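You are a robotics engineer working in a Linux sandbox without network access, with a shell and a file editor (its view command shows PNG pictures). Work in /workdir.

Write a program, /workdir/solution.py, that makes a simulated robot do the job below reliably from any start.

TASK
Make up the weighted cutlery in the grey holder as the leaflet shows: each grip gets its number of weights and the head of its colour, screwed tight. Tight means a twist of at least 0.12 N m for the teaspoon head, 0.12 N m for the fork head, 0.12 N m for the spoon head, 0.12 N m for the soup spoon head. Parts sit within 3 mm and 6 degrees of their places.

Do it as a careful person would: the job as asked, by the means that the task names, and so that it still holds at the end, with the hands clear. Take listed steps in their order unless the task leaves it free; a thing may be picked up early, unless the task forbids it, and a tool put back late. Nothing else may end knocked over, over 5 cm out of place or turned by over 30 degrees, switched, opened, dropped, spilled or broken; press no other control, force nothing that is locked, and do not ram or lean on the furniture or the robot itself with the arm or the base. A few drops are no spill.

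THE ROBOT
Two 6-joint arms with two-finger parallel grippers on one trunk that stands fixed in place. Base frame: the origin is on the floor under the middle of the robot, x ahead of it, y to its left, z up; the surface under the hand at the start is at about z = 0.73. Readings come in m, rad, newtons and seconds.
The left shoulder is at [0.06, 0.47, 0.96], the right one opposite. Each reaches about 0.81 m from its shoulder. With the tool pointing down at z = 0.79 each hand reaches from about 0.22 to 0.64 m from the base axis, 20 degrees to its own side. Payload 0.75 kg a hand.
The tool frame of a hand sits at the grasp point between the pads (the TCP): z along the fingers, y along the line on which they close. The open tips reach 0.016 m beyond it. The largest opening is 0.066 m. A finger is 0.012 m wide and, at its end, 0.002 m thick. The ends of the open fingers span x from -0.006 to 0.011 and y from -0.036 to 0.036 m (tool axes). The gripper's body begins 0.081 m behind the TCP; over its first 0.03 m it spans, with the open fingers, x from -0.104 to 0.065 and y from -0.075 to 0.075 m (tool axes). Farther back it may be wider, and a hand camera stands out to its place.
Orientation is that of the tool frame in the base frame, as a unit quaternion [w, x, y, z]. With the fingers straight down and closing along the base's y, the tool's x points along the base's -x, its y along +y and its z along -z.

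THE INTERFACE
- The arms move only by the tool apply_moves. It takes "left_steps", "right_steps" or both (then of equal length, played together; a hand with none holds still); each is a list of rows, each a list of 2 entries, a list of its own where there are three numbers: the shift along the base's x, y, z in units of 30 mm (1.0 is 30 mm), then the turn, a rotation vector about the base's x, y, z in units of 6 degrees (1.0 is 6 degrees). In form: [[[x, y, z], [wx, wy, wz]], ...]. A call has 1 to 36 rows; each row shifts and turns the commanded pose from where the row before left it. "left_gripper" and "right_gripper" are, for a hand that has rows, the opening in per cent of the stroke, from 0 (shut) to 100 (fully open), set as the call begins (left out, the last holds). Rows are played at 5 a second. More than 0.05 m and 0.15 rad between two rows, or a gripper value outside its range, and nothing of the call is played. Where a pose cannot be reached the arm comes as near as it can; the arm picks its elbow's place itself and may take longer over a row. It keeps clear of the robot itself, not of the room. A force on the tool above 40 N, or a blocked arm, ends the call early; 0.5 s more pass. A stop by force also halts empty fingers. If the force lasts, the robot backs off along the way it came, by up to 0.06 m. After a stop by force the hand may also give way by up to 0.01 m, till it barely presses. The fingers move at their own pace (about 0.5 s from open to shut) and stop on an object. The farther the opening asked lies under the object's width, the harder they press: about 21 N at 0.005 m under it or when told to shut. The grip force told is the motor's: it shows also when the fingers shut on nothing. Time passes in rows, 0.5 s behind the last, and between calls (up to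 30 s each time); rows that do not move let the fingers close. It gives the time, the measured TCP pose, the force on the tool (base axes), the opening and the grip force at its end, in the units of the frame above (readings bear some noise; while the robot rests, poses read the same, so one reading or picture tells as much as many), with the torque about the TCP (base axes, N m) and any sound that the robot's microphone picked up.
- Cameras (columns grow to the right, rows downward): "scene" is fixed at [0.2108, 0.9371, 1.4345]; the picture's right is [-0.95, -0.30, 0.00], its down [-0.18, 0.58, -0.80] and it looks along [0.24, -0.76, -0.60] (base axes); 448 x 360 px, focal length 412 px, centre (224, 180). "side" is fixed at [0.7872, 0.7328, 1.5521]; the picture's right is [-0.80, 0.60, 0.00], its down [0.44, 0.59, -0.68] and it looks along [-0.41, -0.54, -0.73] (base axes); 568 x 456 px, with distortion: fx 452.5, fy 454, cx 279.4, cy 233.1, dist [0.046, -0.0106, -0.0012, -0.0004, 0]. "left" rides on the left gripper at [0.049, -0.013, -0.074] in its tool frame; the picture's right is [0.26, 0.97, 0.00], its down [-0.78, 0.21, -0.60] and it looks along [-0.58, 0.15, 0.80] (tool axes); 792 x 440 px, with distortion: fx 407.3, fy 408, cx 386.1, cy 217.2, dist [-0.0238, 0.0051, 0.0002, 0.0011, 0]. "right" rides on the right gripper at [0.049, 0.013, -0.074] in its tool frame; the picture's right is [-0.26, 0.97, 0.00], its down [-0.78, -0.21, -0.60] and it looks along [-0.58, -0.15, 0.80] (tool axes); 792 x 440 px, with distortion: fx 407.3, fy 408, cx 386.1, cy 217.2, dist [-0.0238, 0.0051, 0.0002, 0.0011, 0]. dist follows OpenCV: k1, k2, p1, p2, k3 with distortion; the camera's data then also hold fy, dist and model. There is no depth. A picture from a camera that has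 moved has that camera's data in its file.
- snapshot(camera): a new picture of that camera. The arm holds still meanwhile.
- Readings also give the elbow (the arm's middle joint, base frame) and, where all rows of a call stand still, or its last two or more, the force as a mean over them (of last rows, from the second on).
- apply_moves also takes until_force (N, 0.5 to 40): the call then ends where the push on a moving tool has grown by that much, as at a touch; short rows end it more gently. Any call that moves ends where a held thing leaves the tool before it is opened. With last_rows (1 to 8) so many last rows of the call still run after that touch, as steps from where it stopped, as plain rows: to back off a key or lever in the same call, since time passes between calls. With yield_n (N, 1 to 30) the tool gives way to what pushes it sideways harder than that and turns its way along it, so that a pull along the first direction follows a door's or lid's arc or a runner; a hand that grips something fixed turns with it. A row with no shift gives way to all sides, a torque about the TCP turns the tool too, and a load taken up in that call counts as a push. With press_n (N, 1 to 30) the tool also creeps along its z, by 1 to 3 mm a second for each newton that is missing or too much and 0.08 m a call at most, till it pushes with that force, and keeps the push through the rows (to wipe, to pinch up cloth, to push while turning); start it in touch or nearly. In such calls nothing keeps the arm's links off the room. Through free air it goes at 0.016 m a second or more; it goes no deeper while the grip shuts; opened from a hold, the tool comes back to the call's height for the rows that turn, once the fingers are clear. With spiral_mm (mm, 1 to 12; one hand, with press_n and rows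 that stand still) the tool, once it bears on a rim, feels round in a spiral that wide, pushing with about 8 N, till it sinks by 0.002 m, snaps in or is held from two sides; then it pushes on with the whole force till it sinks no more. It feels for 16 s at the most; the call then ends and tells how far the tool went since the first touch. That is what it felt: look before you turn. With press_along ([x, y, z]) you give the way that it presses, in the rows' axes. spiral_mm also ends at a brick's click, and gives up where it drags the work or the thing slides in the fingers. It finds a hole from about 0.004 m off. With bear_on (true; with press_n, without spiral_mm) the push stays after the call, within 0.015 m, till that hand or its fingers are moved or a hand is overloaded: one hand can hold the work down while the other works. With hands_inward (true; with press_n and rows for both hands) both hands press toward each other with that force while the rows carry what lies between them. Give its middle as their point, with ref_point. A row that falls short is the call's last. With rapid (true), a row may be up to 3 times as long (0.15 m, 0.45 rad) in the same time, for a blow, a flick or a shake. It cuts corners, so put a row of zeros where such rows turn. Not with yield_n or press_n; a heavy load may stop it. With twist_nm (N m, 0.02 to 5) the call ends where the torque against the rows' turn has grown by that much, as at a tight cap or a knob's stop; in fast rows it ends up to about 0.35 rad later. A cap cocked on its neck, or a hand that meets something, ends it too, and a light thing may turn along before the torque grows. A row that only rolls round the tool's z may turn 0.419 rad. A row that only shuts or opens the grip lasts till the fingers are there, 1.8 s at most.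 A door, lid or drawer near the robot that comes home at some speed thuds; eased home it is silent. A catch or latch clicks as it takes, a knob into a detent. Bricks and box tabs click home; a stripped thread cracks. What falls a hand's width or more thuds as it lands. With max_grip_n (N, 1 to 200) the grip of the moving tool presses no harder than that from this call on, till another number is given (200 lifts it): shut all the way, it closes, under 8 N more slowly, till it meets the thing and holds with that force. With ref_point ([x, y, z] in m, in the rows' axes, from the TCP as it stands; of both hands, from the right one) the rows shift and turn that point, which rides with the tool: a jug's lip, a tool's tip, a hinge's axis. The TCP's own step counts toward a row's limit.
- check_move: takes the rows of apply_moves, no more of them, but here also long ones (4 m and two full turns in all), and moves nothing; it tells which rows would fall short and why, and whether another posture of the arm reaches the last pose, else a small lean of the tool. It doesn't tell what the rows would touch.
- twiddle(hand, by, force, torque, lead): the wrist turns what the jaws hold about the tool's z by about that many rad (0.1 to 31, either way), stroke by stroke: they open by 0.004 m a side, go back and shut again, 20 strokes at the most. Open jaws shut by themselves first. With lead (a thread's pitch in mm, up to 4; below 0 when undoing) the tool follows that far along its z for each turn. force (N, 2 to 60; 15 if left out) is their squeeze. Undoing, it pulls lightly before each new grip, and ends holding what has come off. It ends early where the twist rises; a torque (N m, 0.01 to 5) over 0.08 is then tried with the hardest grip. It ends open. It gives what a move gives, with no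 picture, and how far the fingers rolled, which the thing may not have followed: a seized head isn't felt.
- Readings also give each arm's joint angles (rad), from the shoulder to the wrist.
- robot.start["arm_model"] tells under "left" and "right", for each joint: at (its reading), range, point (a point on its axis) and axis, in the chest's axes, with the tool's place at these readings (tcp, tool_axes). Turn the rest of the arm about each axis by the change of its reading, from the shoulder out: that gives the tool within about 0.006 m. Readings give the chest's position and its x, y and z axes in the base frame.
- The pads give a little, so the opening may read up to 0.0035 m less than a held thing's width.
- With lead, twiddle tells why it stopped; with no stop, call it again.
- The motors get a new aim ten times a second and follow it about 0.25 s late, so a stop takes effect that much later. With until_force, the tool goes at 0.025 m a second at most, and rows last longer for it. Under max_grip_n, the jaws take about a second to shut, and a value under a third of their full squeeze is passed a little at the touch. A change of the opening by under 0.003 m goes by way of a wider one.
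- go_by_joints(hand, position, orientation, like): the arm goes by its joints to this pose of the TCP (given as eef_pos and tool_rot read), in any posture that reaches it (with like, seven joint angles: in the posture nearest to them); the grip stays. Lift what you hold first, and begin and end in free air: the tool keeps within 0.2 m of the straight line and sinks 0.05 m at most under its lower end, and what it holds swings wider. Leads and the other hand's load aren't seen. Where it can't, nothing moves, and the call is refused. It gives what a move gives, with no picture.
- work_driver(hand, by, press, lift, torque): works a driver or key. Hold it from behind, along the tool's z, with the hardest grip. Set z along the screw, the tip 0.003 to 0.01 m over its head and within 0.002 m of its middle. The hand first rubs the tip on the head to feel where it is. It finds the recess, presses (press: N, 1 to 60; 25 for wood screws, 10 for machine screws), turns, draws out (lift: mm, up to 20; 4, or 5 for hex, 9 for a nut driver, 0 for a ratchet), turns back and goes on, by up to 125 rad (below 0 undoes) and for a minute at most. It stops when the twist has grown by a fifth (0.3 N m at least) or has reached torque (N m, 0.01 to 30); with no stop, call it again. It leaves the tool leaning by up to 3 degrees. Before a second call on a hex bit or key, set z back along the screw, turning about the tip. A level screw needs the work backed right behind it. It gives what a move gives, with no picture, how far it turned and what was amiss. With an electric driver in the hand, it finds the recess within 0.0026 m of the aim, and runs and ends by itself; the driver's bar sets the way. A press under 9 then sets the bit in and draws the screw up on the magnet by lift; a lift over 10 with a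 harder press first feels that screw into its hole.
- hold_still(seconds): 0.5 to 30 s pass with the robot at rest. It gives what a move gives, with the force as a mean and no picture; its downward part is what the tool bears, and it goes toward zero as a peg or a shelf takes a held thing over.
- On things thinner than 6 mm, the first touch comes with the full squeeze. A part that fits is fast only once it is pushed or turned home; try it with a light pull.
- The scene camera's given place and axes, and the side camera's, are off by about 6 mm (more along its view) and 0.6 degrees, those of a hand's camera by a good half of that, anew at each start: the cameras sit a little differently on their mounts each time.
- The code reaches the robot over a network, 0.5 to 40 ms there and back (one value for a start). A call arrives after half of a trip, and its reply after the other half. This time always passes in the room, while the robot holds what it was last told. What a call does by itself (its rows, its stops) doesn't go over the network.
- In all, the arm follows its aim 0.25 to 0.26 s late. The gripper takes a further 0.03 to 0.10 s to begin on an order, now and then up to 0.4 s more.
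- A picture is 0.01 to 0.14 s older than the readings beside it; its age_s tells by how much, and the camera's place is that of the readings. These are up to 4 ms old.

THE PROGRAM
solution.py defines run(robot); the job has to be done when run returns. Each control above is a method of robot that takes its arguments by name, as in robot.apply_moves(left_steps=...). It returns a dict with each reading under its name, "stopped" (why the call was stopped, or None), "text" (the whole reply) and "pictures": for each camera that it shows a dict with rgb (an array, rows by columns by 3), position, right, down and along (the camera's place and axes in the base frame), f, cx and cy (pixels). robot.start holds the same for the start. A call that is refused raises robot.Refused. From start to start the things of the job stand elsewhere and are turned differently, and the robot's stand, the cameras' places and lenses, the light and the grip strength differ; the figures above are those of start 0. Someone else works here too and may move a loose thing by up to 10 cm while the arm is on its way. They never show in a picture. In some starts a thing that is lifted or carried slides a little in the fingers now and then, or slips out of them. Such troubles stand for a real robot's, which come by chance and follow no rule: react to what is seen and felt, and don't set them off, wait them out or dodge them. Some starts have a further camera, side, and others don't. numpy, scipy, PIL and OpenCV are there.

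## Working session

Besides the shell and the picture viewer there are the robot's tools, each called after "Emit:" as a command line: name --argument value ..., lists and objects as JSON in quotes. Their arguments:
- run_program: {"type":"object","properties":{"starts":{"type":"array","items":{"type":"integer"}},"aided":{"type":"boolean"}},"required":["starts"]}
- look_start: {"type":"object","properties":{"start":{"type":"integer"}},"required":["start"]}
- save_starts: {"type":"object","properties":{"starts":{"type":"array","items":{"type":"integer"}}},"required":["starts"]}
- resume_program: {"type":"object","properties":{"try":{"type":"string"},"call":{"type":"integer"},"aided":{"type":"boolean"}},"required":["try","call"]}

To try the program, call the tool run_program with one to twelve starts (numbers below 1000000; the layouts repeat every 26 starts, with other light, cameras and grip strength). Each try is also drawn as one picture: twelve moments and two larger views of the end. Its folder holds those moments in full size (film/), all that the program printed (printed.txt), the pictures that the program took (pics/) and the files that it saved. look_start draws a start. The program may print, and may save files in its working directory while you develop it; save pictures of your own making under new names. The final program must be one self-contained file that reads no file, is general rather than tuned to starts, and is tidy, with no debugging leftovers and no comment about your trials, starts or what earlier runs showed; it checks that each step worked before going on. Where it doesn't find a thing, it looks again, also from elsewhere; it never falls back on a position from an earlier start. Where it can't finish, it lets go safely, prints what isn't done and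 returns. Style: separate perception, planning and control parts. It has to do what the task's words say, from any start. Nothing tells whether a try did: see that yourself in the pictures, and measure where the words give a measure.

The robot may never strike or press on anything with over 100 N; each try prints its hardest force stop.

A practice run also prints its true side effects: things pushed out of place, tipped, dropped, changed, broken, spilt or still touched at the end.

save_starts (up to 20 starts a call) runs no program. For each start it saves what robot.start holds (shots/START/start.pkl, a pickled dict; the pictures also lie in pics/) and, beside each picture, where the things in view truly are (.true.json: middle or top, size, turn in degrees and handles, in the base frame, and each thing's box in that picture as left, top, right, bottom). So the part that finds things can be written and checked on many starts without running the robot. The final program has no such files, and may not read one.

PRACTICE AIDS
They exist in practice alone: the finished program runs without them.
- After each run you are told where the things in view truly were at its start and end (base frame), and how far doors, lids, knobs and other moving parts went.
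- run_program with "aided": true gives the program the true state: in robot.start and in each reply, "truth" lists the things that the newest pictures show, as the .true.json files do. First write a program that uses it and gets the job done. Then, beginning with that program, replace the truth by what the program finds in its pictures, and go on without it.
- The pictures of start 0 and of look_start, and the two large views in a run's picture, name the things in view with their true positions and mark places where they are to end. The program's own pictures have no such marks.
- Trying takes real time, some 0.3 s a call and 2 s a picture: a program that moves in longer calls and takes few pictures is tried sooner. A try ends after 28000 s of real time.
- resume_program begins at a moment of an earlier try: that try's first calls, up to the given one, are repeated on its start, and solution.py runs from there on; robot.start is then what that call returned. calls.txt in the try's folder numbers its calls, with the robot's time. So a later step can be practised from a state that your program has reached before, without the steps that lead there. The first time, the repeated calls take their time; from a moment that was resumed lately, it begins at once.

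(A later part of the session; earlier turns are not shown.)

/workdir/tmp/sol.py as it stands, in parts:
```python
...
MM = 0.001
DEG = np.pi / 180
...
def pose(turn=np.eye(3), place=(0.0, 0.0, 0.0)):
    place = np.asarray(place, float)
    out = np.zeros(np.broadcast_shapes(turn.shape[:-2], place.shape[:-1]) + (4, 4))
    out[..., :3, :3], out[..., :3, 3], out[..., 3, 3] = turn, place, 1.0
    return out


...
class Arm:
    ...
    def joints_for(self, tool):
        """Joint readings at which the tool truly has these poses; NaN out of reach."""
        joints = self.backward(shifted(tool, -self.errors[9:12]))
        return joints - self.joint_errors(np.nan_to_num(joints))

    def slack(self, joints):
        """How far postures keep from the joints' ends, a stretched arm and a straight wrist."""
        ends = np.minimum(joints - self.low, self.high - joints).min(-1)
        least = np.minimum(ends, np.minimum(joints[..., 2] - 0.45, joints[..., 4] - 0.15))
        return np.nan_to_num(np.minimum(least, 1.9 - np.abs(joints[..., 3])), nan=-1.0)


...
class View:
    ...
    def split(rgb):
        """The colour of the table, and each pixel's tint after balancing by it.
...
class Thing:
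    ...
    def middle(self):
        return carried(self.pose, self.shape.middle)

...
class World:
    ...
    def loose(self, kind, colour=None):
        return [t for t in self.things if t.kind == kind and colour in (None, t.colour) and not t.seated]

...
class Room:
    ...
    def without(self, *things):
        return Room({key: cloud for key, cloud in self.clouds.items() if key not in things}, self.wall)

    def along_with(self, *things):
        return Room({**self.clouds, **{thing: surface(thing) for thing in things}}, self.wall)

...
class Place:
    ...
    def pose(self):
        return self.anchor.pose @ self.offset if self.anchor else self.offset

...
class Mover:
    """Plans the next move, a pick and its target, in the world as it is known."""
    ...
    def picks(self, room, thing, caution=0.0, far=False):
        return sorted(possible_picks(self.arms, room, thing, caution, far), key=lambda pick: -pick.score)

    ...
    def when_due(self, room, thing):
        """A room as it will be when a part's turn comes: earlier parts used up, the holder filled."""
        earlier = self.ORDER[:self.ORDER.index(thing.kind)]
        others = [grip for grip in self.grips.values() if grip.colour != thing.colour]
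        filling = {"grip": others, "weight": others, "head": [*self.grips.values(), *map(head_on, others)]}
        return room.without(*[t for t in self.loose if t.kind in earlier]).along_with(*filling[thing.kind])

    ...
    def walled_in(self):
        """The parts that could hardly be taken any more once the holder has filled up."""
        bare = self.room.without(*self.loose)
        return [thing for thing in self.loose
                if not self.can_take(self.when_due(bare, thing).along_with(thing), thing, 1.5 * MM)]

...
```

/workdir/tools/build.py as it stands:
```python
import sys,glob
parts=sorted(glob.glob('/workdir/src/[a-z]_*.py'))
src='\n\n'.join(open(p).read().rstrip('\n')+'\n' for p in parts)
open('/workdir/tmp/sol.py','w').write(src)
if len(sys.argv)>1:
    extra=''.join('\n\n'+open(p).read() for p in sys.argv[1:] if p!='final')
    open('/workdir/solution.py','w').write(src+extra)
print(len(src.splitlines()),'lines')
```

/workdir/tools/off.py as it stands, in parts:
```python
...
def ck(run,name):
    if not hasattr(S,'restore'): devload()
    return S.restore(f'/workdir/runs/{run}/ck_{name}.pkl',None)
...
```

Emit:
run_program --starts '[67,68,69,70,71,73,74,76,77]' --aided true

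```text
start 67: the program ran to its end; ended at 1720 s after 824 calls; force stops 0; side effects: none; picture: runs/028_start67/film.png
truly, at the start (base frame, m): cutlery grip middle [0.499, 0.295, 0.784], turned -31.0 degrees; grip weight middle [0.751, -0.274, 0.74], turned -32.0 degrees; cutlery grip middle [0.592, -0.014, 0.784], turned -29.0 degrees; grip weight middle [0.539, -0.009, 0.74], turned 172.0 degrees; grip weight middle [0.602, -0.107, 0.74], turned -156.0 degrees; cutlery grip middle [0.653, 0.407, 0.784], turned 38.0 degrees; grip weight middle [0.504, 0.147, 0.74], turned -164.0 degrees; grip weight middle [0.53, -0.409, 0.74], turned 160.0 degrees; grip weight middle [0.631, 0.356, 0.74], turned 68.0 degrees; cutlery grip middle [0.365, 0.116, 0.784], turned 143.0 degrees; grip weight middle [0.393, -0.065, 0.74], turned -47.0 degrees; grip weight middle [0.607, 0.21, 0.74], turned -180.0 degrees; grip weight middle [0.566, -0.515, 0.74], turned -2.0 degrees; grip weight middle [0.381, 0.334, 0.74], turned -19.0 degrees; teaspoon head middle [0.382, -0.117, 0.781], turned 43.0 degrees; fork head middle [0.48, -0.28, 0.799], turned -92.0 degrees
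truly, at the end (base frame, m): cutlery grip middle [0.47, 0.074, 0.792], turned -2.0 degrees; cutlery grip middle [0.47, 0.008, 0.792], turned -1.0 degrees; grip weight middle [0.47, -0.058, 0.774], turned -126.0 degrees; cutlery grip middle [0.47, -0.058, 0.792], turned -91.0 degrees; grip weight middle [0.469, -0.059, 0.754], turned -148.0 degrees; grip weight middle [0.47, -0.124, 0.774], turned 141.0 degrees; grip weight middle [0.47, 0.073, 0.754], turned 23.0 degrees; cutlery grip middle [0.47, -0.124, 0.792], turned 178.0 degrees; grip weight middle [0.47, 0.008, 0.774], turned -179.0 degrees; grip weight middle [0.469, -0.124, 0.794], turned -15.0 degrees; grip weight middle [0.471, 0.007, 0.754], turned -170.0 degrees; teaspoon head middle [0.47, 0.074, 0.883], turned 90.0 degrees; fork head middle [0.47, 0.008, 0.894], turned -172.0 degrees; spoon head middle [0.47, -0.058, 0.892], turned -43.0 degrees; soup spoon head middle [0.47, -0.124, 0.888], turned 139.0 degrees; head block middle [0.478, -0.373, 0.741], turned -92.0 degrees
Done.
real 2298 cpu 123 mem 220 setbacks 2

start 68: the program ran to its end; ended at 1614 s after 786 calls; force stops 0; side effects: none; picture: runs/028_start68/film.png
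truly, at the start (base frame, m): cutlery grip middle [0.363, 0.275, 0.784], turned 113.0 degrees; grip weight middle [0.494, -0.377, 0.74], turned -4.0 degrees; cutlery grip middle [0.587, 0.351, 0.784], turned 51.0 degrees; grip weight middle [0.453, 0.383, 0.74], turned 22.0 degrees; grip weight middle [0.666, -0.361, 0.74], turned -70.0 degrees; cutlery grip middle [0.574, 0.106, 0.784], turned 42.0 degrees; grip weight middle [0.369, 0.008, 0.74], turned -56.0 degrees; grip weight middle [0.268, -0.348, 0.74], turned -155.0 degrees; grip weight middle [0.38, 0.057, 0.74], turned -37.0 degrees; cutlery grip middle [0.523, 0.388, 0.784], turned -149.0 degrees; grip weight middle [0.565, 0.045, 0.74], turned 45.0 degrees; grip weight middle [0.268, 0.34, 0.74], turned 98.0 degrees; grip weight middle [0.291, -0.126, 0.74], turned 12.0 degrees; grip weight middle [0.374, 0.335, 0.74], turned 4.0 degrees; teaspoon head middle [0.461, -0.304, 0.781], turned 169.0 degrees; fork head middle [0.563, -0.164, 0.799], turned -92.0 degrees
truly, at the end (base frame, m): cutlery grip middle [0.47, 0.124, 0.792], turned 89.0 degrees; grip weight middle [0.47, -0.073, 0.814], turned -44.0 degrees; cutlery grip middle [0.47, 0.058, 0.792], turned -2.0 degrees; grip weight middle [0.469, 0.123, 0.754], turned -54.0 degrees; grip weight middle [0.471, -0.074, 0.794], turned -64.0 degrees; cutlery grip middle [0.47, -0.008, 0.792], turned -2.0 degrees; grip weight middle [0.471, -0.008, 0.794], turned -41.0 degrees; grip weight middle [0.47, -0.073, 0.774], turned 74.0 degrees; grip weight middle [0.471, -0.009, 0.754], turned -59.0 degrees; cutlery grip middle [0.47, -0.074, 0.792], turned 178.0 degrees; grip weight middle [0.469, -0.007, 0.774], turned -108.0 degrees; grip weight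 middle [0.47, 0.058, 0.754], turned 145.0 degrees; grip weight middle [0.47, -0.075, 0.754], turned -31.0 degrees; grip weight middle [0.47, 0.059, 0.774], turned -18.0 degrees; teaspoon head middle [0.47, 0.124, 0.883], turned 132.0 degrees; fork head middle [0.47, 0.058, 0.894], turned -80.0 degrees
Done.
real 2191 cpu 114 mem 221 setbacks 1

start 69: the program ran to its end; ended at 2156 s after 1094 calls; force stops 0; side effects: none; picture: runs/028_start69/film.png
truly, at the start (base frame, m): cutlery grip middle [0.587, 0.305, 0.784], turned 121.0 degrees; grip weight middle [0.33, 0.196, 0.74], turned 70.0 degrees; cutlery grip middle [0.418, 0.22, 0.784], turned 112.0 degrees; grip weight middle [0.559, 0.069, 0.74], turned -69.0 degrees; grip weight middle [0.293, -0.042, 0.74], turned -17.0 degrees; cutlery grip middle [0.522, -0.035, 0.784], turned 35.0 degrees; grip weight middle [0.564, 0.22, 0.74], turned 121.0 degrees; grip weight middle [0.61, -0.055, 0.74], turned 89.0 degrees; grip weight middle [0.565, 0.373, 0.74], turned -115.0 degrees; cutlery grip middle [0.458, 0.519, 0.784], turned 51.0 degrees; grip weight middle [0.57, 0.001, 0.74], turned 107.0 degrees; grip weight middle [0.578, 0.464, 0.74], turned -141.0 degrees; grip weight middle [0.615, -0.199, 0.74], turned -107.0 degrees; grip weight middle [0.308, 0.269, 0.74], turned -108.0 degrees; teaspoon head middle [0.466, -0.113, 0.781], turned -175.0 degrees; fork head middle [0.55, -0.117, 0.799], turned -90.0 degrees
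truly, at the end (base frame, m): cutlery grip middle [0.47, 0.174, 0.792], turned 89.0 degrees; grip weight middle [0.47, 0.043, 0.774], turned 78.0 degrees; cutlery grip middle [0.47, 0.108, 0.792], turned 179.0 degrees; grip weight middle [0.47, -0.024, 0.754], turned -59.0 degrees; grip weight middle [0.469, -0.024, 0.774], turned -44.0 degrees; cutlery grip middle [0.47, 0.042, 0.792], turned 178.0 degrees; grip weight middle [0.47, 0.043, 0.754], turned 99.0 degrees; grip weight middle [0.469, -0.025, 0.814], turned 98.0 degrees; grip weight middle [0.469, 0.109, 0.754], turned -138.0 degrees; cutlery grip middle [0.47, -0.024, 0.792], turned 178.0 degrees; grip weight middle [0.471, 0.042, 0.794], turned -106.0 degrees; grip weight middle [0.47, 0.173, 0.754], turned -147.0 degrees; grip weight middle [0.469, -0.025, 0.794], turned -170.0 degrees; grip weight middle [0.47, 0.109, 0.774], turned -70.0 degrees; teaspoon head middle [0.47, 0.174, 0.883], turned 15.0 degrees; fork head middle [0.47, 0.108, 0.894], turned -123.0 degrees
Done.
real 2875 cpu 141 mem 224 setbacks 4

start 70: the program ran to its end; ended at 1719 s after 910 calls; force stops 0; side effects: none; picture: runs/028_start70/film.png
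truly, at the start (base frame, m): cutlery grip middle [0.558, 0.336, 0.784], turned -22.0 degrees; grip weight middle [0.581, 0.083, 0.74], turned 63.0 degrees; cutlery grip middle [0.523, 0.392, 0.784], turned 83.0 degrees; grip weight middle [0.459, 0.241, 0.74], turned -48.0 degrees; grip weight middle [0.537, -0.243, 0.74], turned 101.0 degrees; cutlery grip middle [0.634, 0.263, 0.784], turned 125.0 degrees; grip weight middle [0.686, 0.361, 0.74], turned 81.0 degrees; grip weight middle [0.507, -0.168, 0.74], turned -57.0 degrees; grip weight middle [0.576, 0.015, 0.74], turned 11.0 degrees; cutlery grip middle [0.367, 0.208, 0.784], turned 138.0 degrees; grip weight middle [0.444, -0.037, 0.74], turned 12.0 degrees; grip weight middle [0.283, 0.353, 0.74], turned 178.0 degrees; grip weight middle [0.338, -0.012, 0.74], turned 138.0 degrees; grip weight middle [0.498, 0.486, 0.74], turned 107.0 degrees; teaspoon head middle [0.451, 0.021, 0.781], turned -153.0 degrees; fork head middle [0.598, -0.133, 0.799], turned -83.0 degrees
truly, at the end (base frame, m): cutlery grip middle [0.52, 0.174, 0.792], turned -2.0 degrees; grip weight middle [0.52, 0.042, 0.774], turned 5.0 degrees; cutlery grip middle [0.52, 0.108, 0.792], turned 89.0 degrees; grip weight middle [0.519, 0.042, 0.754], turned -8.0 degrees; grip weight middle [0.519, -0.024, 0.814], turned 123.0 degrees; cutlery grip middle [0.52, 0.042, 0.792], turned 178.0 degrees; grip weight middle [0.52, 0.108, 0.754], turned 56.0 degrees; grip weight middle [0.519, -0.025, 0.794], turned -63.0 degrees; cutlery grip middle [0.52, -0.024, 0.792], turned 178.0 degrees; grip weight middle [0.519, -0.024, 0.754], turned 2.0 degrees; grip weight middle [0.52, 0.107, 0.774], turned -79.0 degrees; grip weight middle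 [0.52, 0.042, 0.794], turned 158.0 degrees; grip weight middle [0.52, 0.174, 0.754], turned 159.0 degrees; teaspoon head middle [0.52, 0.174, 0.883], turned 156.0 degrees; fork head middle [0.52, 0.108, 0.894], turned 95.0 degrees; spoon head middle [0.52, 0.042, 0.892], turned -108.0 degrees
Done.
real 2347 cpu 116 mem 218 setbacks 2

start 71: the program ran to its end; ended at 1531 s after 725 calls; force stops 0; side effects: none; picture: runs/028_start71/film.png
truly, at the start (base frame, m): cutlery grip middle [0.566, 0.052, 0.784], turned 30.0 degrees; grip weight middle [0.522, -0.167, 0.74], turned 1.0 degrees; cutlery grip middle [0.329, 0.168, 0.784], turned 54.0 degrees; grip weight middle [0.39, 0.043, 0.74], turned 178.0 degrees; grip weight middle [0.268, -0.34, 0.74], turned -19.0 degrees; cutlery grip middle [0.523, 0.265, 0.784], turned 52.0 degrees; grip weight middle [0.435, 0.316, 0.74], turned 175.0 degrees; grip weight middle [0.341, -0.137, 0.74], turned 66.0 degrees; grip weight middle [0.368, 0.3, 0.74], turned 174.0 degrees; cutlery grip middle [0.356, -0.047, 0.784], turned -141.0 degrees; grip weight middle [0.623, -0.096, 0.74], turned 13.0 degrees; grip weight middle [0.455, 0.182, 0.74], turned -118.0 degrees; grip weight middle [0.583, -0.181, 0.74], turned -67.0 degrees; grip weight middle [0.471, 0.389, 0.74], turned -115.0 degrees; teaspoon head middle [0.388, -0.113, 0.781], turned -10.0 degrees; fork head middle [0.563, -0.242, 0.799], turned -102.0 degrees
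truly, at the end (base frame, m): cutlery grip middle [0.47, 0.074, 0.792], turned 89.0 degrees; grip weight middle [0.469, -0.124, 0.774], turned -35.0 degrees; cutlery grip middle [0.47, 0.008, 0.792], turned -2.0 degrees; grip weight middle [0.47, -0.059, 0.774], turned 144.0 degrees; grip weight middle [0.469, -0.124, 0.814], turned -13.0 degrees; cutlery grip middle [0.47, -0.058, 0.792], turned 89.0 degrees; grip weight middle [0.47, 0.007, 0.754], turned -151.0 degrees; grip weight middle [0.47, -0.124, 0.754], turned 148.0 degrees; grip weight middle [0.47, 0.008, 0.774], turned -56.0 degrees; cutlery grip middle [0.47, -0.124, 0.792], turned 178.0 degrees; grip weight middle [0.47, -0.059, 0.794], turned 24.0 degrees; grip weight middle [0.469, -0.058, 0.754], turned -31.0 degrees; grip weight middle [0.469, -0.124, 0.794], turned -10.0 degrees; grip weight middle [0.47, 0.074, 0.754], turned -96.0 degrees; teaspoon head middle [0.47, 0.074, 0.883], turned -60.0 degrees; fork head middle [0.47, 0.008, 0.894], turned -175.0 degrees
Done.
real 2088 cpu 107 mem 217 setbacks 0

start 73: the program ran to its end; ended at 1686 s after 841 calls; force stops 0; side effects: none; picture: runs/028_start73/film.png
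truly, at the start (base frame, m): cutlery grip middle [0.463, 0.246, 0.784], turned -87.0 degrees; grip weight middle [0.386, 0.029, 0.74], turned -119.0 degrees; cutlery grip middle [0.678, 0.495, 0.784], turned -143.0 degrees; grip weight middle [0.54, 0.131, 0.74], turned 42.0 degrees; grip weight middle [0.557, -0.084, 0.74], turned 100.0 degrees; cutlery grip middle [0.593, 0.087, 0.784], turned 1.0 degrees; grip weight middle [0.617, 0.478, 0.74], turned 142.0 degrees; grip weight middle [0.624, -0.117, 0.74], turned 48.0 degrees; grip weight middle [0.372, 0.176, 0.74], turned 147.0 degrees; cutlery grip middle [0.308, 0.218, 0.784], turned -65.0 degrees; grip weight middle [0.536, 0.052, 0.74], turned 124.0 degrees; grip weight middle [0.495, 0.338, 0.74], turned 47.0 degrees; grip weight middle [0.52, -0.408, 0.74], turned 77.0 degrees; grip weight middle [0.638, 0.138, 0.74], turned 78.0 degrees; teaspoon head middle [0.329, -0.176, 0.781], turned -26.0 degrees; fork head middle [0.483, -0.122, 0.799], turned -88.0 degrees
truly, at the end (base frame, m): cutlery grip middle [0.47, 0.174, 0.792], turned -90.0 degrees; grip weight middle [0.469, 0.041, 0.794], turned -104.0 degrees; cutlery grip middle [0.47, 0.108, 0.792], turned 178.0 degrees; grip weight middle [0.471, -0.023, 0.754], turned -16.0 degrees; grip weight middle [0.47, -0.023, 0.814], turned 103.0 degrees; cutlery grip middle [0.47, 0.042, 0.792], turned -2.0 degrees; grip weight middle [0.469, 0.174, 0.754], turned 147.0 degrees; grip weight middle [0.469, -0.023, 0.774], turned 66.0 degrees; grip weight middle [0.47, 0.107, 0.774], turned -178.0 degrees; cutlery grip middle [0.47, -0.024, 0.792], turned -3.0 degrees; grip weight middle [0.47, 0.041, 0.774], turned -165.0 degrees; grip weight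 middle [0.47, 0.108, 0.754], turned 14.0 degrees; grip weight middle [0.47, -0.023, 0.794], turned 121.0 degrees; grip weight middle [0.47, 0.041, 0.754], turned 102.0 degrees; teaspoon head middle [0.47, 0.174, 0.883], turned -56.0 degrees; fork head middle [0.47, 0.108, 0.894], turned -106.0 degrees
Done.
real 2313 cpu 124 mem 215 setbacks 1

start 74: the program ran to its end; ended at 1618 s after 789 calls; force stops 0; side effects: none; picture: runs/028_start74/film.png
truly, at the start (base frame, m): cutlery grip middle [0.288, 0.464, 0.784], turned 11.0 degrees; grip weight middle [0.387, 0.222, 0.74], turned 126.0 degrees; cutlery grip middle [0.347, 0.439, 0.784], turned 170.0 degrees; grip weight middle [0.558, 0.258, 0.74], turned 94.0 degrees; grip weight middle [0.386, 0.013, 0.74], turned -153.0 degrees; cutlery grip middle [0.589, 0.576, 0.784], turned 129.0 degrees; grip weight middle [0.58, 0.139, 0.74], turned 34.0 degrees; grip weight middle [0.394, -0.216, 0.74], turned -42.0 degrees; grip weight middle [0.511, 0.179, 0.74], turned 72.0 degrees; cutlery grip middle [0.501, 0.329, 0.784], turned -103.0 degrees; grip weight middle [0.354, 0.104, 0.74], turned -35.0 degrees; grip weight middle [0.444, 0.498, 0.74], turned -36.0 degrees; grip weight middle [0.533, 0.017, 0.74], turned -93.0 degrees; grip weight middle [0.7, 0.315, 0.74], turned -168.0 degrees; teaspoon head middle [0.662, -0.296, 0.781], turned 0.0 degrees; fork head middle [0.563, -0.115, 0.799], turned -102.0 degrees
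truly, at the end (base frame, m): cutlery grip middle [0.47, 0.174, 0.792], turned 0.0 degrees; grip weight middle [0.469, 0.109, 0.774], turned 167.0 degrees; cutlery grip middle [0.47, 0.108, 0.792], turned 177.0 degrees; grip weight middle [0.47, 0.109, 0.754], turned 120.0 degrees; grip weight middle [0.47, -0.025, 0.774], turned -149.0 degrees; cutlery grip middle [0.47, 0.042, 0.792], turned -2.0 degrees; grip weight middle [0.47, 0.042, 0.794], turned 7.0 degrees; grip weight middle [0.469, -0.024, 0.814], turned -38.0 degrees; grip weight middle [0.47, 0.042, 0.774], turned -161.0 degrees; cutlery grip middle [0.47, -0.024, 0.792], turned 88.0 degrees; grip weight middle [0.469, -0.024, 0.754], turned -79.0 degrees; grip weight middle [0.469, 0.174, 0.754], turned -53.0 degrees; grip weight middle [0.469, -0.024, 0.794], turned -102.0 degrees; grip weight middle [0.47, 0.041, 0.754], turned -51.0 degrees; teaspoon head middle [0.47, 0.174, 0.883], turned 10.0 degrees; fork head middle [0.47, 0.108, 0.894], turned -125.0 degrees
Done.
real 2207 cpu 109 mem 217 setbacks 0

start 76: the program ran to its end; ended at 1919 s after 975 calls; force stops 0; side effects: none; picture: runs/028_start76/film.png
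truly, at the start (base frame, m): cutlery grip middle [0.458, 0.411, 0.784], turned -6.0 degrees; grip weight middle [0.527, -0.127, 0.74], turned -167.0 degrees; cutlery grip middle [0.349, 0.299, 0.784], turned 158.0 degrees; grip weight middle [0.457, 0.363, 0.74], turned -82.0 degrees; grip weight middle [0.428, -0.237, 0.74], turned 47.0 degrees; cutlery grip middle [0.413, 0.272, 0.784], turned 142.0 degrees; grip weight middle [0.581, 0.213, 0.74], turned -119.0 degrees; grip weight middle [0.691, -0.268, 0.74], turned -174.0 degrees; grip weight middle [0.35, 0.161, 0.74], turned 44.0 degrees; cutlery grip middle [0.409, 0.175, 0.784], turned -98.0 degrees; grip weight middle [0.394, -0.19, 0.74], turned -2.0 degrees; grip weight middle [0.66, 0.138, 0.74], turned -128.0 degrees; grip weight middle [0.516, -0.3, 0.74], turned 131.0 degrees; grip weight middle [0.511, 0.363, 0.74], turned 139.0 degrees; teaspoon head middle [0.625, 0.058, 0.781], turned -14.0 degrees; fork head middle [0.59, -0.111, 0.799], turned -90.0 degrees
truly, at the end (base frame, m): cutlery grip middle [0.52, 0.174, 0.792], turned -1.0 degrees; grip weight middle [0.519, -0.023, 0.814], turned 51.0 degrees; cutlery grip middle [0.52, 0.108, 0.792], turned 178.0 degrees; grip weight middle [0.52, 0.108, 0.754], turned -90.0 degrees; grip weight middle [0.519, -0.024, 0.754], turned 7.0 degrees; cutlery grip middle [0.52, 0.042, 0.792], turned 89.0 degrees; grip weight middle [0.52, 0.108, 0.774], turned -21.0 degrees; grip weight middle [0.52, -0.024, 0.774], turned -148.0 degrees; grip weight middle [0.52, 0.042, 0.754], turned 30.0 degrees; cutlery grip middle [0.52, -0.024, 0.792], turned 88.0 degrees; grip weight middle [0.52, 0.043, 0.794], turned 129.0 degrees; grip weight middle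 [0.52, 0.042, 0.774], turned -129.0 degrees; grip weight middle [0.521, -0.024, 0.794], turned 101.0 degrees; grip weight middle [0.52, 0.173, 0.754], turned 121.0 degrees; teaspoon head middle [0.52, 0.174, 0.883], turned -12.0 degrees; fork head middle [0.52, 0.108, 0.894], turned -47.0 degrees
Done.
real 2646 cpu 121 mem 215 setbacks 2

start 77: the program ran to its end; ended at 808 s after 452 calls; force stops 0; side effects: none; picture: runs/028_start77/film.png
truly, at the start (base frame, m): cutlery grip middle [0.709, 0.285, 0.784], turned -96.0 degrees; grip weight middle [0.577, -0.111, 0.74], turned -90.0 degrees; cutlery grip middle [0.409, 0.287, 0.784], turned 91.0 degrees; grip weight middle [0.552, 0.38, 0.74], turned 141.0 degrees; grip weight middle [0.712, -0.376, 0.74], turned -33.0 degrees; cutlery grip middle [0.393, 0.15, 0.784], turned -58.0 degrees; grip weight middle [0.577, 0.431, 0.74], turned 22.0 degrees; grip weight middle [0.269, -0.336, 0.74], turned -11.0 degrees; grip weight middle [0.654, 0.16, 0.74], turned 88.0 degrees; cutlery grip middle [0.444, 0.126, 0.784], turned -179.0 degrees; grip weight middle [0.533, -0.108, 0.74], turned 67.0 degrees; grip weight middle [0.614, 0.136, 0.74], turned -137.0 degrees; grip weight middle [0.383, -0.113, 0.74], turned -169.0 degrees; grip weight middle [0.46, 0.251, 0.74], turned 61.0 degrees; teaspoon head middle [0.383, -0.243, 0.781], turned 43.0 degrees; fork head middle [0.556, -0.194, 0.799], turned -94.0 degrees
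truly, at the end (base frame, m): cutlery grip middle [0.47, 0.073, 0.792], turned -180.0 degrees; cutlery grip middle [0.47, 0.008, 0.792], turned 90.0 degrees; grip weight middle [0.471, 0.007, 0.754], turned 102.0 degrees; grip weight middle [0.469, -0.125, 0.754], turned -6.0 degrees; cutlery grip middle [0.47, -0.058, 0.792], turned 180.0 degrees; grip weight middle [0.469, 0.073, 0.754], turned -66.0 degrees; grip weight middle [0.47, -0.059, 0.794], turned -80.0 degrees; grip weight middle [0.654, 0.16, 0.74], turned 88.0 degrees; cutlery grip middle [0.469, -0.125, 0.792], turned 90.0 degrees; grip weight middle [0.471, -0.058, 0.754], turned -172.0 degrees; grip weight middle [0.471, -0.059, 0.774], turned -125.0 degrees; teaspoon head middle [0.383, -0.243, 0.781], turned 43.0 degrees; fork head middle [0.335, -0.099, 0.792], turned -76.0 degrees; spoon head middle [0.407, -0.353, 0.79], turned -176.0 degrees; soup spoon head middle [0.335, 0.0, 0.786], turned -10.0 degrees; head block middle [0.55, -0.287, 0.741], turned -94.0 degrees
Stopped: there is no way to bring a weight
Not done: the red grip has 3 of 4 weights; the yellow head is not screwed tight; the green head is not screwed tight; the blue head is not screwed tight; the red head is not screwed tight
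real 1253 cpu 138 mem 224 setbacks 9
```

```bash
cd /workdir; grep "SETBACK\|STOP\|DROP\|RIM\|bore\|MISSING" runs/028_*/notes.txt | grep -v "torque grew\|was stopped" | cut -c1-130; grep "PLAN" runs/028_start77/notes.txt | cut -c1-100; ls runs/028_start77; cat runs/028_*/notes.txt | grep spare | awk '{print $3 $4}' | tr -d '[]' | sort -n | head -12 | tr '\n' ' '
```

```text
runs/028_start67/notes.txt:[235] MISSING 1 ['grey holder', 'yellow head', 'wood rack', 'red head', 'green head', 'blue head', 'yel
runs/028_start67/notes.txt:[259] SETBACK the brass weight is not where it was [0.33 0.   0.74]
runs/028_start67/notes.txt:[710] SETBACK things have shifted by the red head None
runs/028_start68/notes.txt:[237] SETBACK the brass weight is not where it was [0.31 0.1  0.74]
runs/028_start69/notes.txt:[84] SETBACK the blue grip can't be brought to its place as it is held None
runs/028_start69/notes.txt:[312] STOP stopped in row 6 (left hand): the held thing left the tool; the commanded pose is now the me
runs/028_start69/notes.txt:[552] SETBACK things have shifted by the blue head None
runs/028_start69/notes.txt:[567] RIM 0.4978 7.878 7 [0.26 2.33 0.88]
runs/028_start69/notes.txt:[648] SETBACK things have shifted by the yellow head None
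runs/028_start70/notes.txt:[380] SETBACK the green head can't be brought to its place as it is held None
runs/028_start70/notes.txt:[394] SETBACK things have shifted by the green head None
runs/028_start73/notes.txt:[38] SETBACK the brass weight is not where it was [0.54 0.05 0.74]
runs/028_start73/notes.txt:[669] RIM 0.08797 7.934 7 [1.06 2.41 0.93]
runs/028_start74/notes.txt:[585] RIM 0.3934 7.651 7 [1.38 2.54 0.65]
runs/028_start76/notes.txt:[134] SETBACK the red grip can't be brought to its place as it is held None
runs/028_start76/notes.txt:[196] SETBACK the brass weight has slipped [0.46 0.36 0.78]
runs/028_start77/notes.txt:[39] SETBACK the brass weight is not where it was [ 0.71 -0.37  0.74]
runs/028_start77/notes.txt:[402] SETBACK there is no way to bring a weight [0.64 0.16 0.74]
runs/028_start77/notes.txt:[409] SETBACK there is no way to bring a weight [0.64 0.16 0.74]
runs/028_start77/notes.txt:[415] SETBACK there is no way to bring a weight [0.64 0.16 0.74]
runs/028_start77/notes.txt:[421] SETBACK there is no way to bring a weight [0.64 0.16 0.74]
runs/028_start77/notes.txt:[427] SETBACK there is no way to bring a weight [0.64 0.16 0.74]
runs/028_start77/notes.txt:[433] SETBACK there is no way to bring a weight [0.64 0.16 0.74]
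runs/028_start77/notes.txt:[439] SETBACK there is no way to bring a weight [0.64 0.16 0.74]
runs/028_start77/notes.txt:[445] SETBACK there is no way to bring a weight [0.64 0.16 0.74]
[35] PLAN brass weight [ 0.71 -0.37] right lean 38 [0.33 0.  ]
[46] PLAN red head [0.54 0.  ] right lean 46 [0.33 0.  ]
[65] PLAN yellow grip [0.7  0.29] left lean 30 direct
[88] PLAN green grip [0.4  0.29] left lean 20 direct
[112] PLAN blue grip [0.38 0.15] left lean 30 direct
[135] PLAN red grip [0.44 0.13] left lean 10 [0.33 0.12]
[154] PLAN red grip [0.33 0.12] right lean 30 direct
[183] PLAN brass weight [0.56 0.43] left lean 10 direct
[207] PLAN brass weight [0.54 0.38] left lean 20 direct
[229] PLAN brass weight [0.45 0.25] left lean 20 direct
[251] PLAN brass weight [0.61 0.14] left lean 30 direct
[273] PLAN brass weight [ 0.38 -0.11] right lean 10 direct
[296] PLAN brass weight [ 0.27 -0.34] right lean 10 direct
[318] PLAN brass weight [ 0.68 -0.41] right lean 30 direct
[338] PLAN green head [ 0.55 -0.19] right lean 42 [ 0.33 -0.1 ]
[359] PLAN brass weight [ 0.53 -0.1 ] right lean 38 direct
[379] PLAN brass weight [ 0.57 -0.11] right lean 20 direct
calls.txt
ck_grip1.pkl
ck_grip2.pkl
ck_grip3.pkl
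ck_grip4.pkl
ck_survey.pkl
ck_weight_blue1.pkl
ck_weight_blue2.pkl
ck_weight_blue3.pkl
ck_weight_green1.pkl
ck_weight_green2.pkl
ck_weight_red1.pkl
ck_weight_red2.pkl
ck_weight_red3.pkl
ck_weight_yellow1.pkl
extra.pkl
film
film.png
log.pkl
notes.txt
pics
printed.txt
solution.py
2.22 2.52 2.68 3.14 3.2 3.28 3.37 3.59 4.05 4.26 4.47 4.75 
```

```bash
cd /workdir && cat > tmp/y3.py <<'E'
from off import *
for name in ('survey','grip1','grip4','weight_yellow1','weight_green2','weight_blue2','weight_red3'):
    j=ck('028_start77',name)[0]; w=j.world; m=Mover(w)
    t=min(w.loose('weight'),key=lambda t:np.linalg.norm(t.middle[:2]-[0.64,0.16]))
    bare=m.room.without(*m.loose); due=m.when_due(bare,t).along_with(t)
    print(name,t.middle*1000,'walled',[str(x) for x in m.walled_in()] if name=='survey' else '')
    for nm,room in (('due',due),('now',m.room)):
        for c in (0,1.5*MM):
            print('   ',nm,c,[(p.arm.hand,round(p.grasp.lean/DEG),round(p.score,2), round(float(p.arm.slack(p.arm.joints_for(p.tool))),3)) for p in m.picks(room,t,c)][:4])
        print('    far',[(p.arm.hand,round(p.grasp.lean/DEG),round(p.score,2)) for p in m.picks(room,t,0,True)][:4])
print([(str(t),t.middle.round(3)) for t in w.things])
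E
./py tmp/y3.py
```

```text
survey [645.49 163.47 740.03] walled ['brass weight', 'brass weight', 'red head']
    due 0 []
    due 0.0015 []
    far []
    now 0 []
    now 0.0015 []
    far []
grip1 [644.51 164.51 740.05] walled 
    due 0 []
    due 0.0015 []
    far []
    now 0 []
    now 0.0015 []
    far []
grip4 [644.46 164.66 740.04] walled 
    due 0 []
    due 0.0015 []
    far []
    now 0 []
    now 0.0015 []
    far []
weight_yellow1 [644.51 164.63 740.03] walled 
    due 0 []
    due 0.0015 []
    far []
    now 0 []
    now 0.0015 []
    far []
weight_green2 [644.72 164.61 740.04] walled 
    due 0 []
    due 0.0015 []
    far []
    now 0 []
    now 0.0015 []
    far []
weight_blue2 [644.62 164.87 740.05] walled 
    due 0 []
    due 0.0015 []
    far []
    now 0 []
    now 0.0015 []
    far []
weight_red3 [644.7  164.79 740.07] walled 
    due 0 []
    due 0.0015 []
    far []
    now 0 []
    now 0.0015 []
    far []
[('grey holder', array([ 0.46, -0.02,  0.75])), ('brass weight', array([0.65, 0.17, 0.74])), ('wood rack', array([ 0.55, -0.28,  0.74])), ('blue head', array([ 0.41, -0.35,  0.75])), ('yellow head', array([ 0.38, -0.24,  0.75])), ('red head', array([0.33, 0.  , 0.75])), ('yellow grip', array([0.46, 0.08, 0.79])), ('green grip', array([0.46, 0.01, 0.79])), ('blue grip', array([ 0.46, -0.06,  0.79])), ('red grip', array([ 0.47, -0.12,  0.79])), ('green head', array([ 0.33, -0.1 ,  0.75]))]
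```

```bash
cd /workdir && sed -n 20,144p src/b_kinematics.py
```

```text
class Arm:
    """One arm: its nominal chain, and what the pictures have shown about how it departs from it.

    errors holds six joint offsets, the sag of the three pitch joints under their load, a shift of
    the shoulder, and the turn and shift of the camera on its mount.
    """

    SPREAD = np.r_[np.array([1.5, 0.8, 1.0, 4.0, 1.0, 4.0, 0.05, 0.3, 0.6]) * DEG,
                   np.array([6, 6, 6]) * MM, np.full(3, 0.3 * DEG), np.full(3, 3.5 * MM)]
    MOUNT = slice(12, 18)

    def __init__(self, hand, start):
        model = start["arm_model"][hand]
        points, limits = np.array(model["point"]), np.delete(model["range"], 2, 0)
        self.hand = hand
        self.sign = np.sign(model["axis"][0][2])
        self.shoulder = points[1] + start["chest position"]
        self.low, self.high = limits.T
        upper = about(EY, -model["at"][1]) @ about(EZ, -self.sign * model["at"][0]) @ (points[3] - points[1])
        self.upper = upper * [1, 0, 1]
        self.forearm = np.linalg.norm(points[5] - points[3])
        self.wrist = np.linalg.norm(model["tcp"] - points[5])
        picture = start["pictures"][hand]
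        tool = pose(np.transpose(model["tool_axes"]), start[hand + "_eef_pos"])
        self.mount = inverse(tool) @ pose(camera_axes(picture), picture["position"])
        self.errors = np.zeros(18)
        self.prior = np.zeros(18)
        self.information = np.diag(self.SPREAD ** -2.0)

    def chain(self, joints):
        """A point on each joint's axis, the axes, and the tool's pose."""
        q, s = np.moveaxis(joints, -1, 0), self.sign
        waist = about(EZ, s * q[0])
        upper = waist @ about(EY, q[1])
        fore = upper @ about(EY, q[2])
        rolled = fore @ about(EZ, s * q[3])
        tool = rolled @ about(EY, q[4]) @ about(EZ, s * q[5])
        elbow = self.shoulder + upper @ self.upper
        wrist = elbow + fore[..., 2] * self.forearm
        shoulder = np.broadcast_to(self.shoulder, elbow.shape)
        points = np.stack([shoulder, shoulder, elbow, wrist, wrist, wrist], -2)
        axes = np.stack([s * waist[..., 2], waist[..., 1], waist[..., 1], s * fore[..., 2],
                         rolled[..., 1], s * tool[..., 2]], -2)
        return points, axes, pose(tool, wrist + tool[..., 2] * self.wrist)

    def forward(self, joints):
        return self.chain(joints)[2]

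    def loads(self, joints):
        """Rough gravity torque on the shoulder, elbow and wrist pitch."""
        points, axes, tool = self.chain(joints)
        shoulder, elbow, wrist = points[..., 1, :], points[..., 2, :], points[..., 3, :]
        centres = [(shoulder + elbow) / 2, (elbow + wrist) / 2, (wrist + tool[..., :3, 3]) / 2]
        return np.stack([sum(np.sum(axes[..., j, :] * np.cross(c - points[..., j, :], -7.5 * EZ), -1)
                             for c in centres[k:]) for k, j in enumerate((1, 2, 4))], -1)

    def joint_errors(self, joints):
        out = np.zeros_like(joints) + self.errors[:6]
        out[..., [1, 2, 4]] += self.errors[6:9] * self.loads(joints)
        return out

    def true_pose(self, joints, read=None):
        """Where the tool truly is at these joint readings; read is the finer reading of its pose."""
        bent = shifted(self.forward(joints + self.joint_errors(joints)), self.errors[9:12])
        return bent if read is None else nudged(bent, difference(read, self.forward(joints)))

    def camera_mount(self):
        return nudged(self.mount, self.errors[self.MOUNT])

    def camera(self, joints, read):
        """The camera's true poses, and how their twists change with the errors."""
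        tool = self.true_pose(joints, read)
        camera = tool @ self.camera_mount()
        points, axes, _ = self.chain(joints + self.joint_errors(joints))
        slope = np.zeros((len(joints), 6, 18))
        slope[:, :3, :6] = transposed(axes)
        slope[:, 3:, :6] = transposed(np.cross(axes, camera[:, None, :3, 3] - points))
        slope[:, :, 6:9] = slope[:, :, [1, 2, 4]] * self.loads(joints)[:, None]
        slope[:, 3:, 9:12] = np.eye(3)
        slope[:, :3, 12:15] = slope[:, 3:, 15:18] = tool[:, :3, :3]
        return camera, slope

    def backward(self, tool):
        """Nominal joint angles for tool poses, elbow up and wrist bent down; NaN out of reach."""
        wrist = tool[..., :3, 3] - tool[..., :3, 2] * self.wrist - self.shoulder
        upper, crank = np.linalg.norm(self.upper), np.arctan2(self.upper[0], self.upper[2])
        cosine = (np.sum(wrist ** 2, -1) - upper ** 2 - self.forearm ** 2) / (2 * upper * self.forearm)
        bend = np.arccos(np.clip(cosine, -1, 1))
        waist = heading(wrist)
        pitch = (np.arctan2(np.hypot(wrist[..., 0], wrist[..., 1]), wrist[..., 2]) - crank
                 - np.arctan2(self.forearm * np.sin(bend), upper + self.forearm * np.cos(bend)))
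        rest = transposed(about(EZ, waist) @ about(EY, pitch + bend + crank)) @ tool[..., :3, :3]
        joints = np.stack([self.sign * waist, pitch, bend + crank, self.sign * heading(rest[..., 2]),
                           np.arccos(np.clip(rest[..., 2, 2], -1, 1)),
                           self.sign * np.arctan2(rest[..., 2, 1], -rest[..., 2, 0])], -1)
        return np.where(np.abs(cosine)[..., None] <= 1, joints, np.nan)

    def joints_for(self, tool):
        """Joint readings at which the tool truly has these poses; NaN out of reach."""
        joints = self.backward(shifted(tool, -self.errors[9:12]))
        return joints - self.joint_errors(np.nan_to_num(joints))

    def slack(self, joints):
        """How far postures keep from the joints' ends, a stretched arm and a straight wrist."""
        ends = np.minimum(joints - self.low, self.high - joints).min(-1)
        least = np.minimum(ends, np.minimum(joints[..., 2] - 0.45, joints[..., 4] - 0.15))
        return np.nan_to_num(np.minimum(least, 1.9 - np.abs(joints[..., 3])), nan=-1.0)


def camera_axes(picture):
    axes = np.transpose([picture["right"], picture["down"], picture["along"]])
    return Rotation.from_matrix(axes).as_matrix()


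def joints_read(reading, hand):
    return np.delete(reading[hand + "_joint angles"], 2)


def pose_read(reading, hand):
    turn = Rotation.from_quat(np.roll(reading[hand + "_tool_rot"], -1)).as_matrix()
    return pose(turn, reading[hand + "_eef_pos"])
```

```bash
cd /workdir && cat > tmp/y4.py <<'E'
from off import *
j=ck('028_start77','weight_red3')[0]; w=j.world; m=Mover(w)
print(w.leaflet.round(3))
t=min(w.loose('weight'),key=lambda t:np.linalg.norm(t.middle[:2]-[0.64,0.16]))
for nm,room in (('all',m.room),('noleaf',m.room.without('leaflet')),('none',m.room.without(*[k for k in m.room.clouds if k is not t]))):
    print(nm,[(p.arm.hand,round(p.grasp.lean/DEG),round(p.score,2), round(float(p.arm.slack(p.arm.joints_for(p.tool))),3)) for p in m.picks(room,t)][:4],[(p.arm.hand,round(p.grasp.lean/DEG),round(p.score,2)) for p in m.picks(room,t,0,True)][:8])
import glob
for f in sorted(glob.glob('runs/02[48]_*/ck_survey.pkl')):
    r=f.split('/')[1]
    try: x=ck(r,'survey')[0].world
    except Exception as e: continue
    print(r,x.leaflet[:2,:2].round(3).tolist(), x.holder.pose[:2,3].round(3))
E
./py tmp/y4.py; ls runs/028_start77/film | head -20
```

```text
[[ 0.69 -0.36  0.73]
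 [ 0.84 -0.34  0.99]
 [ 0.61  0.19  0.73]
 [ 0.76  0.21  0.99]]
all [] []
noleaf [('left', 30, np.float64(1.12), 0.177), ('left', 38, np.float64(0.78), 0.21), ('left', 45, np.float64(0.38), 0.189), ('left', -30, np.float64(0.29), 0.183)] [('left', 34, np.float64(1.38)), ('left', 32, np.float64(1.34)), ('left', 30, np.float64(1.28)), ('left', 36, np.float64(1.28)), ('left', 28, np.float64(1.21)), ('left', 38, np.float64(1.18)), ('left', 26, np.float64(1.13)), ('left', 40, np.float64(1.12))]
none [('left', 30, np.float64(1.12), 0.177), ('left', 38, np.float64(0.78), 0.21), ('left', 45, np.float64(0.38), 0.189), ('left', -30, np.float64(0.29), 0.183)] [('left', 34, np.float64(1.38)), ('left', 32, np.float64(1.34)), ('left', 30, np.float64(1.28)), ('left', 36, np.float64(1.28)), ('left', 28, np.float64(1.21)), ('left', 38, np.float64(1.18)), ('left', 26, np.float64(1.13)), ('left', 40, np.float64(1.12))]
024_start10 [[0.697, -0.052], [0.846, -0.068]] [0.52 0.13]
024_start13 [[0.68, -0.166], [0.83, -0.166]] [0.47 0.08]
024_start14 [[0.646, -0.273], [0.796, -0.275]] [0.47 0.02]
024_start2 [[0.773, -0.139], [0.919, -0.105]] [0.53 0.03]
024_start4 [[0.748, -0.187], [0.897, -0.174]] [0.52 0.07]
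024_start6 [[0.682, -0.179], [0.83, -0.16]] [0.47 0.02]
024_start7 [[0.648, -0.235], [0.798, -0.235]] [ 0.47 -0.02]
024_start8 [[0.622, -0.211], [0.771, -0.218]] [0.47 0.12]
024_start9 [[0.643, -0.224], [0.792, -0.238]] [0.47 0.02]
028_start67 [[0.669, -0.233], [0.819, -0.235]] [ 0.47 -0.03]
028_start68 [[0.66, -0.316], [0.81, -0.311]] [0.47 0.02]
028_start69 [[0.676, -0.153], [0.826, -0.14]] [0.48 0.07]
028_start70 [[0.769, -0.213], [0.915, -0.181]] [0.52 0.08]
028_start71 [[0.646, -0.264], [0.795, -0.283]] [ 0.47 -0.03]
028_start73 [[0.692, -0.219], [0.842, -0.211]] [0.47 0.08]
028_start74 [[0.661, -0.177], [0.811, -0.177]] [0.47 0.07]
028_start76 [[0.772, -0.149], [0.92, -0.126]] [0.52 0.08]
028_start77 [[0.687, -0.358], [0.836, -0.337]] [ 0.46 -0.02]
00_0s.png
01_27s.png
02_66s.png
03_126s.png
04_163s.png
05_204s.png
06_267s.png
07_337s.png
08_416s.png
09_517s.png
10_676s.png
11_808s.png
```

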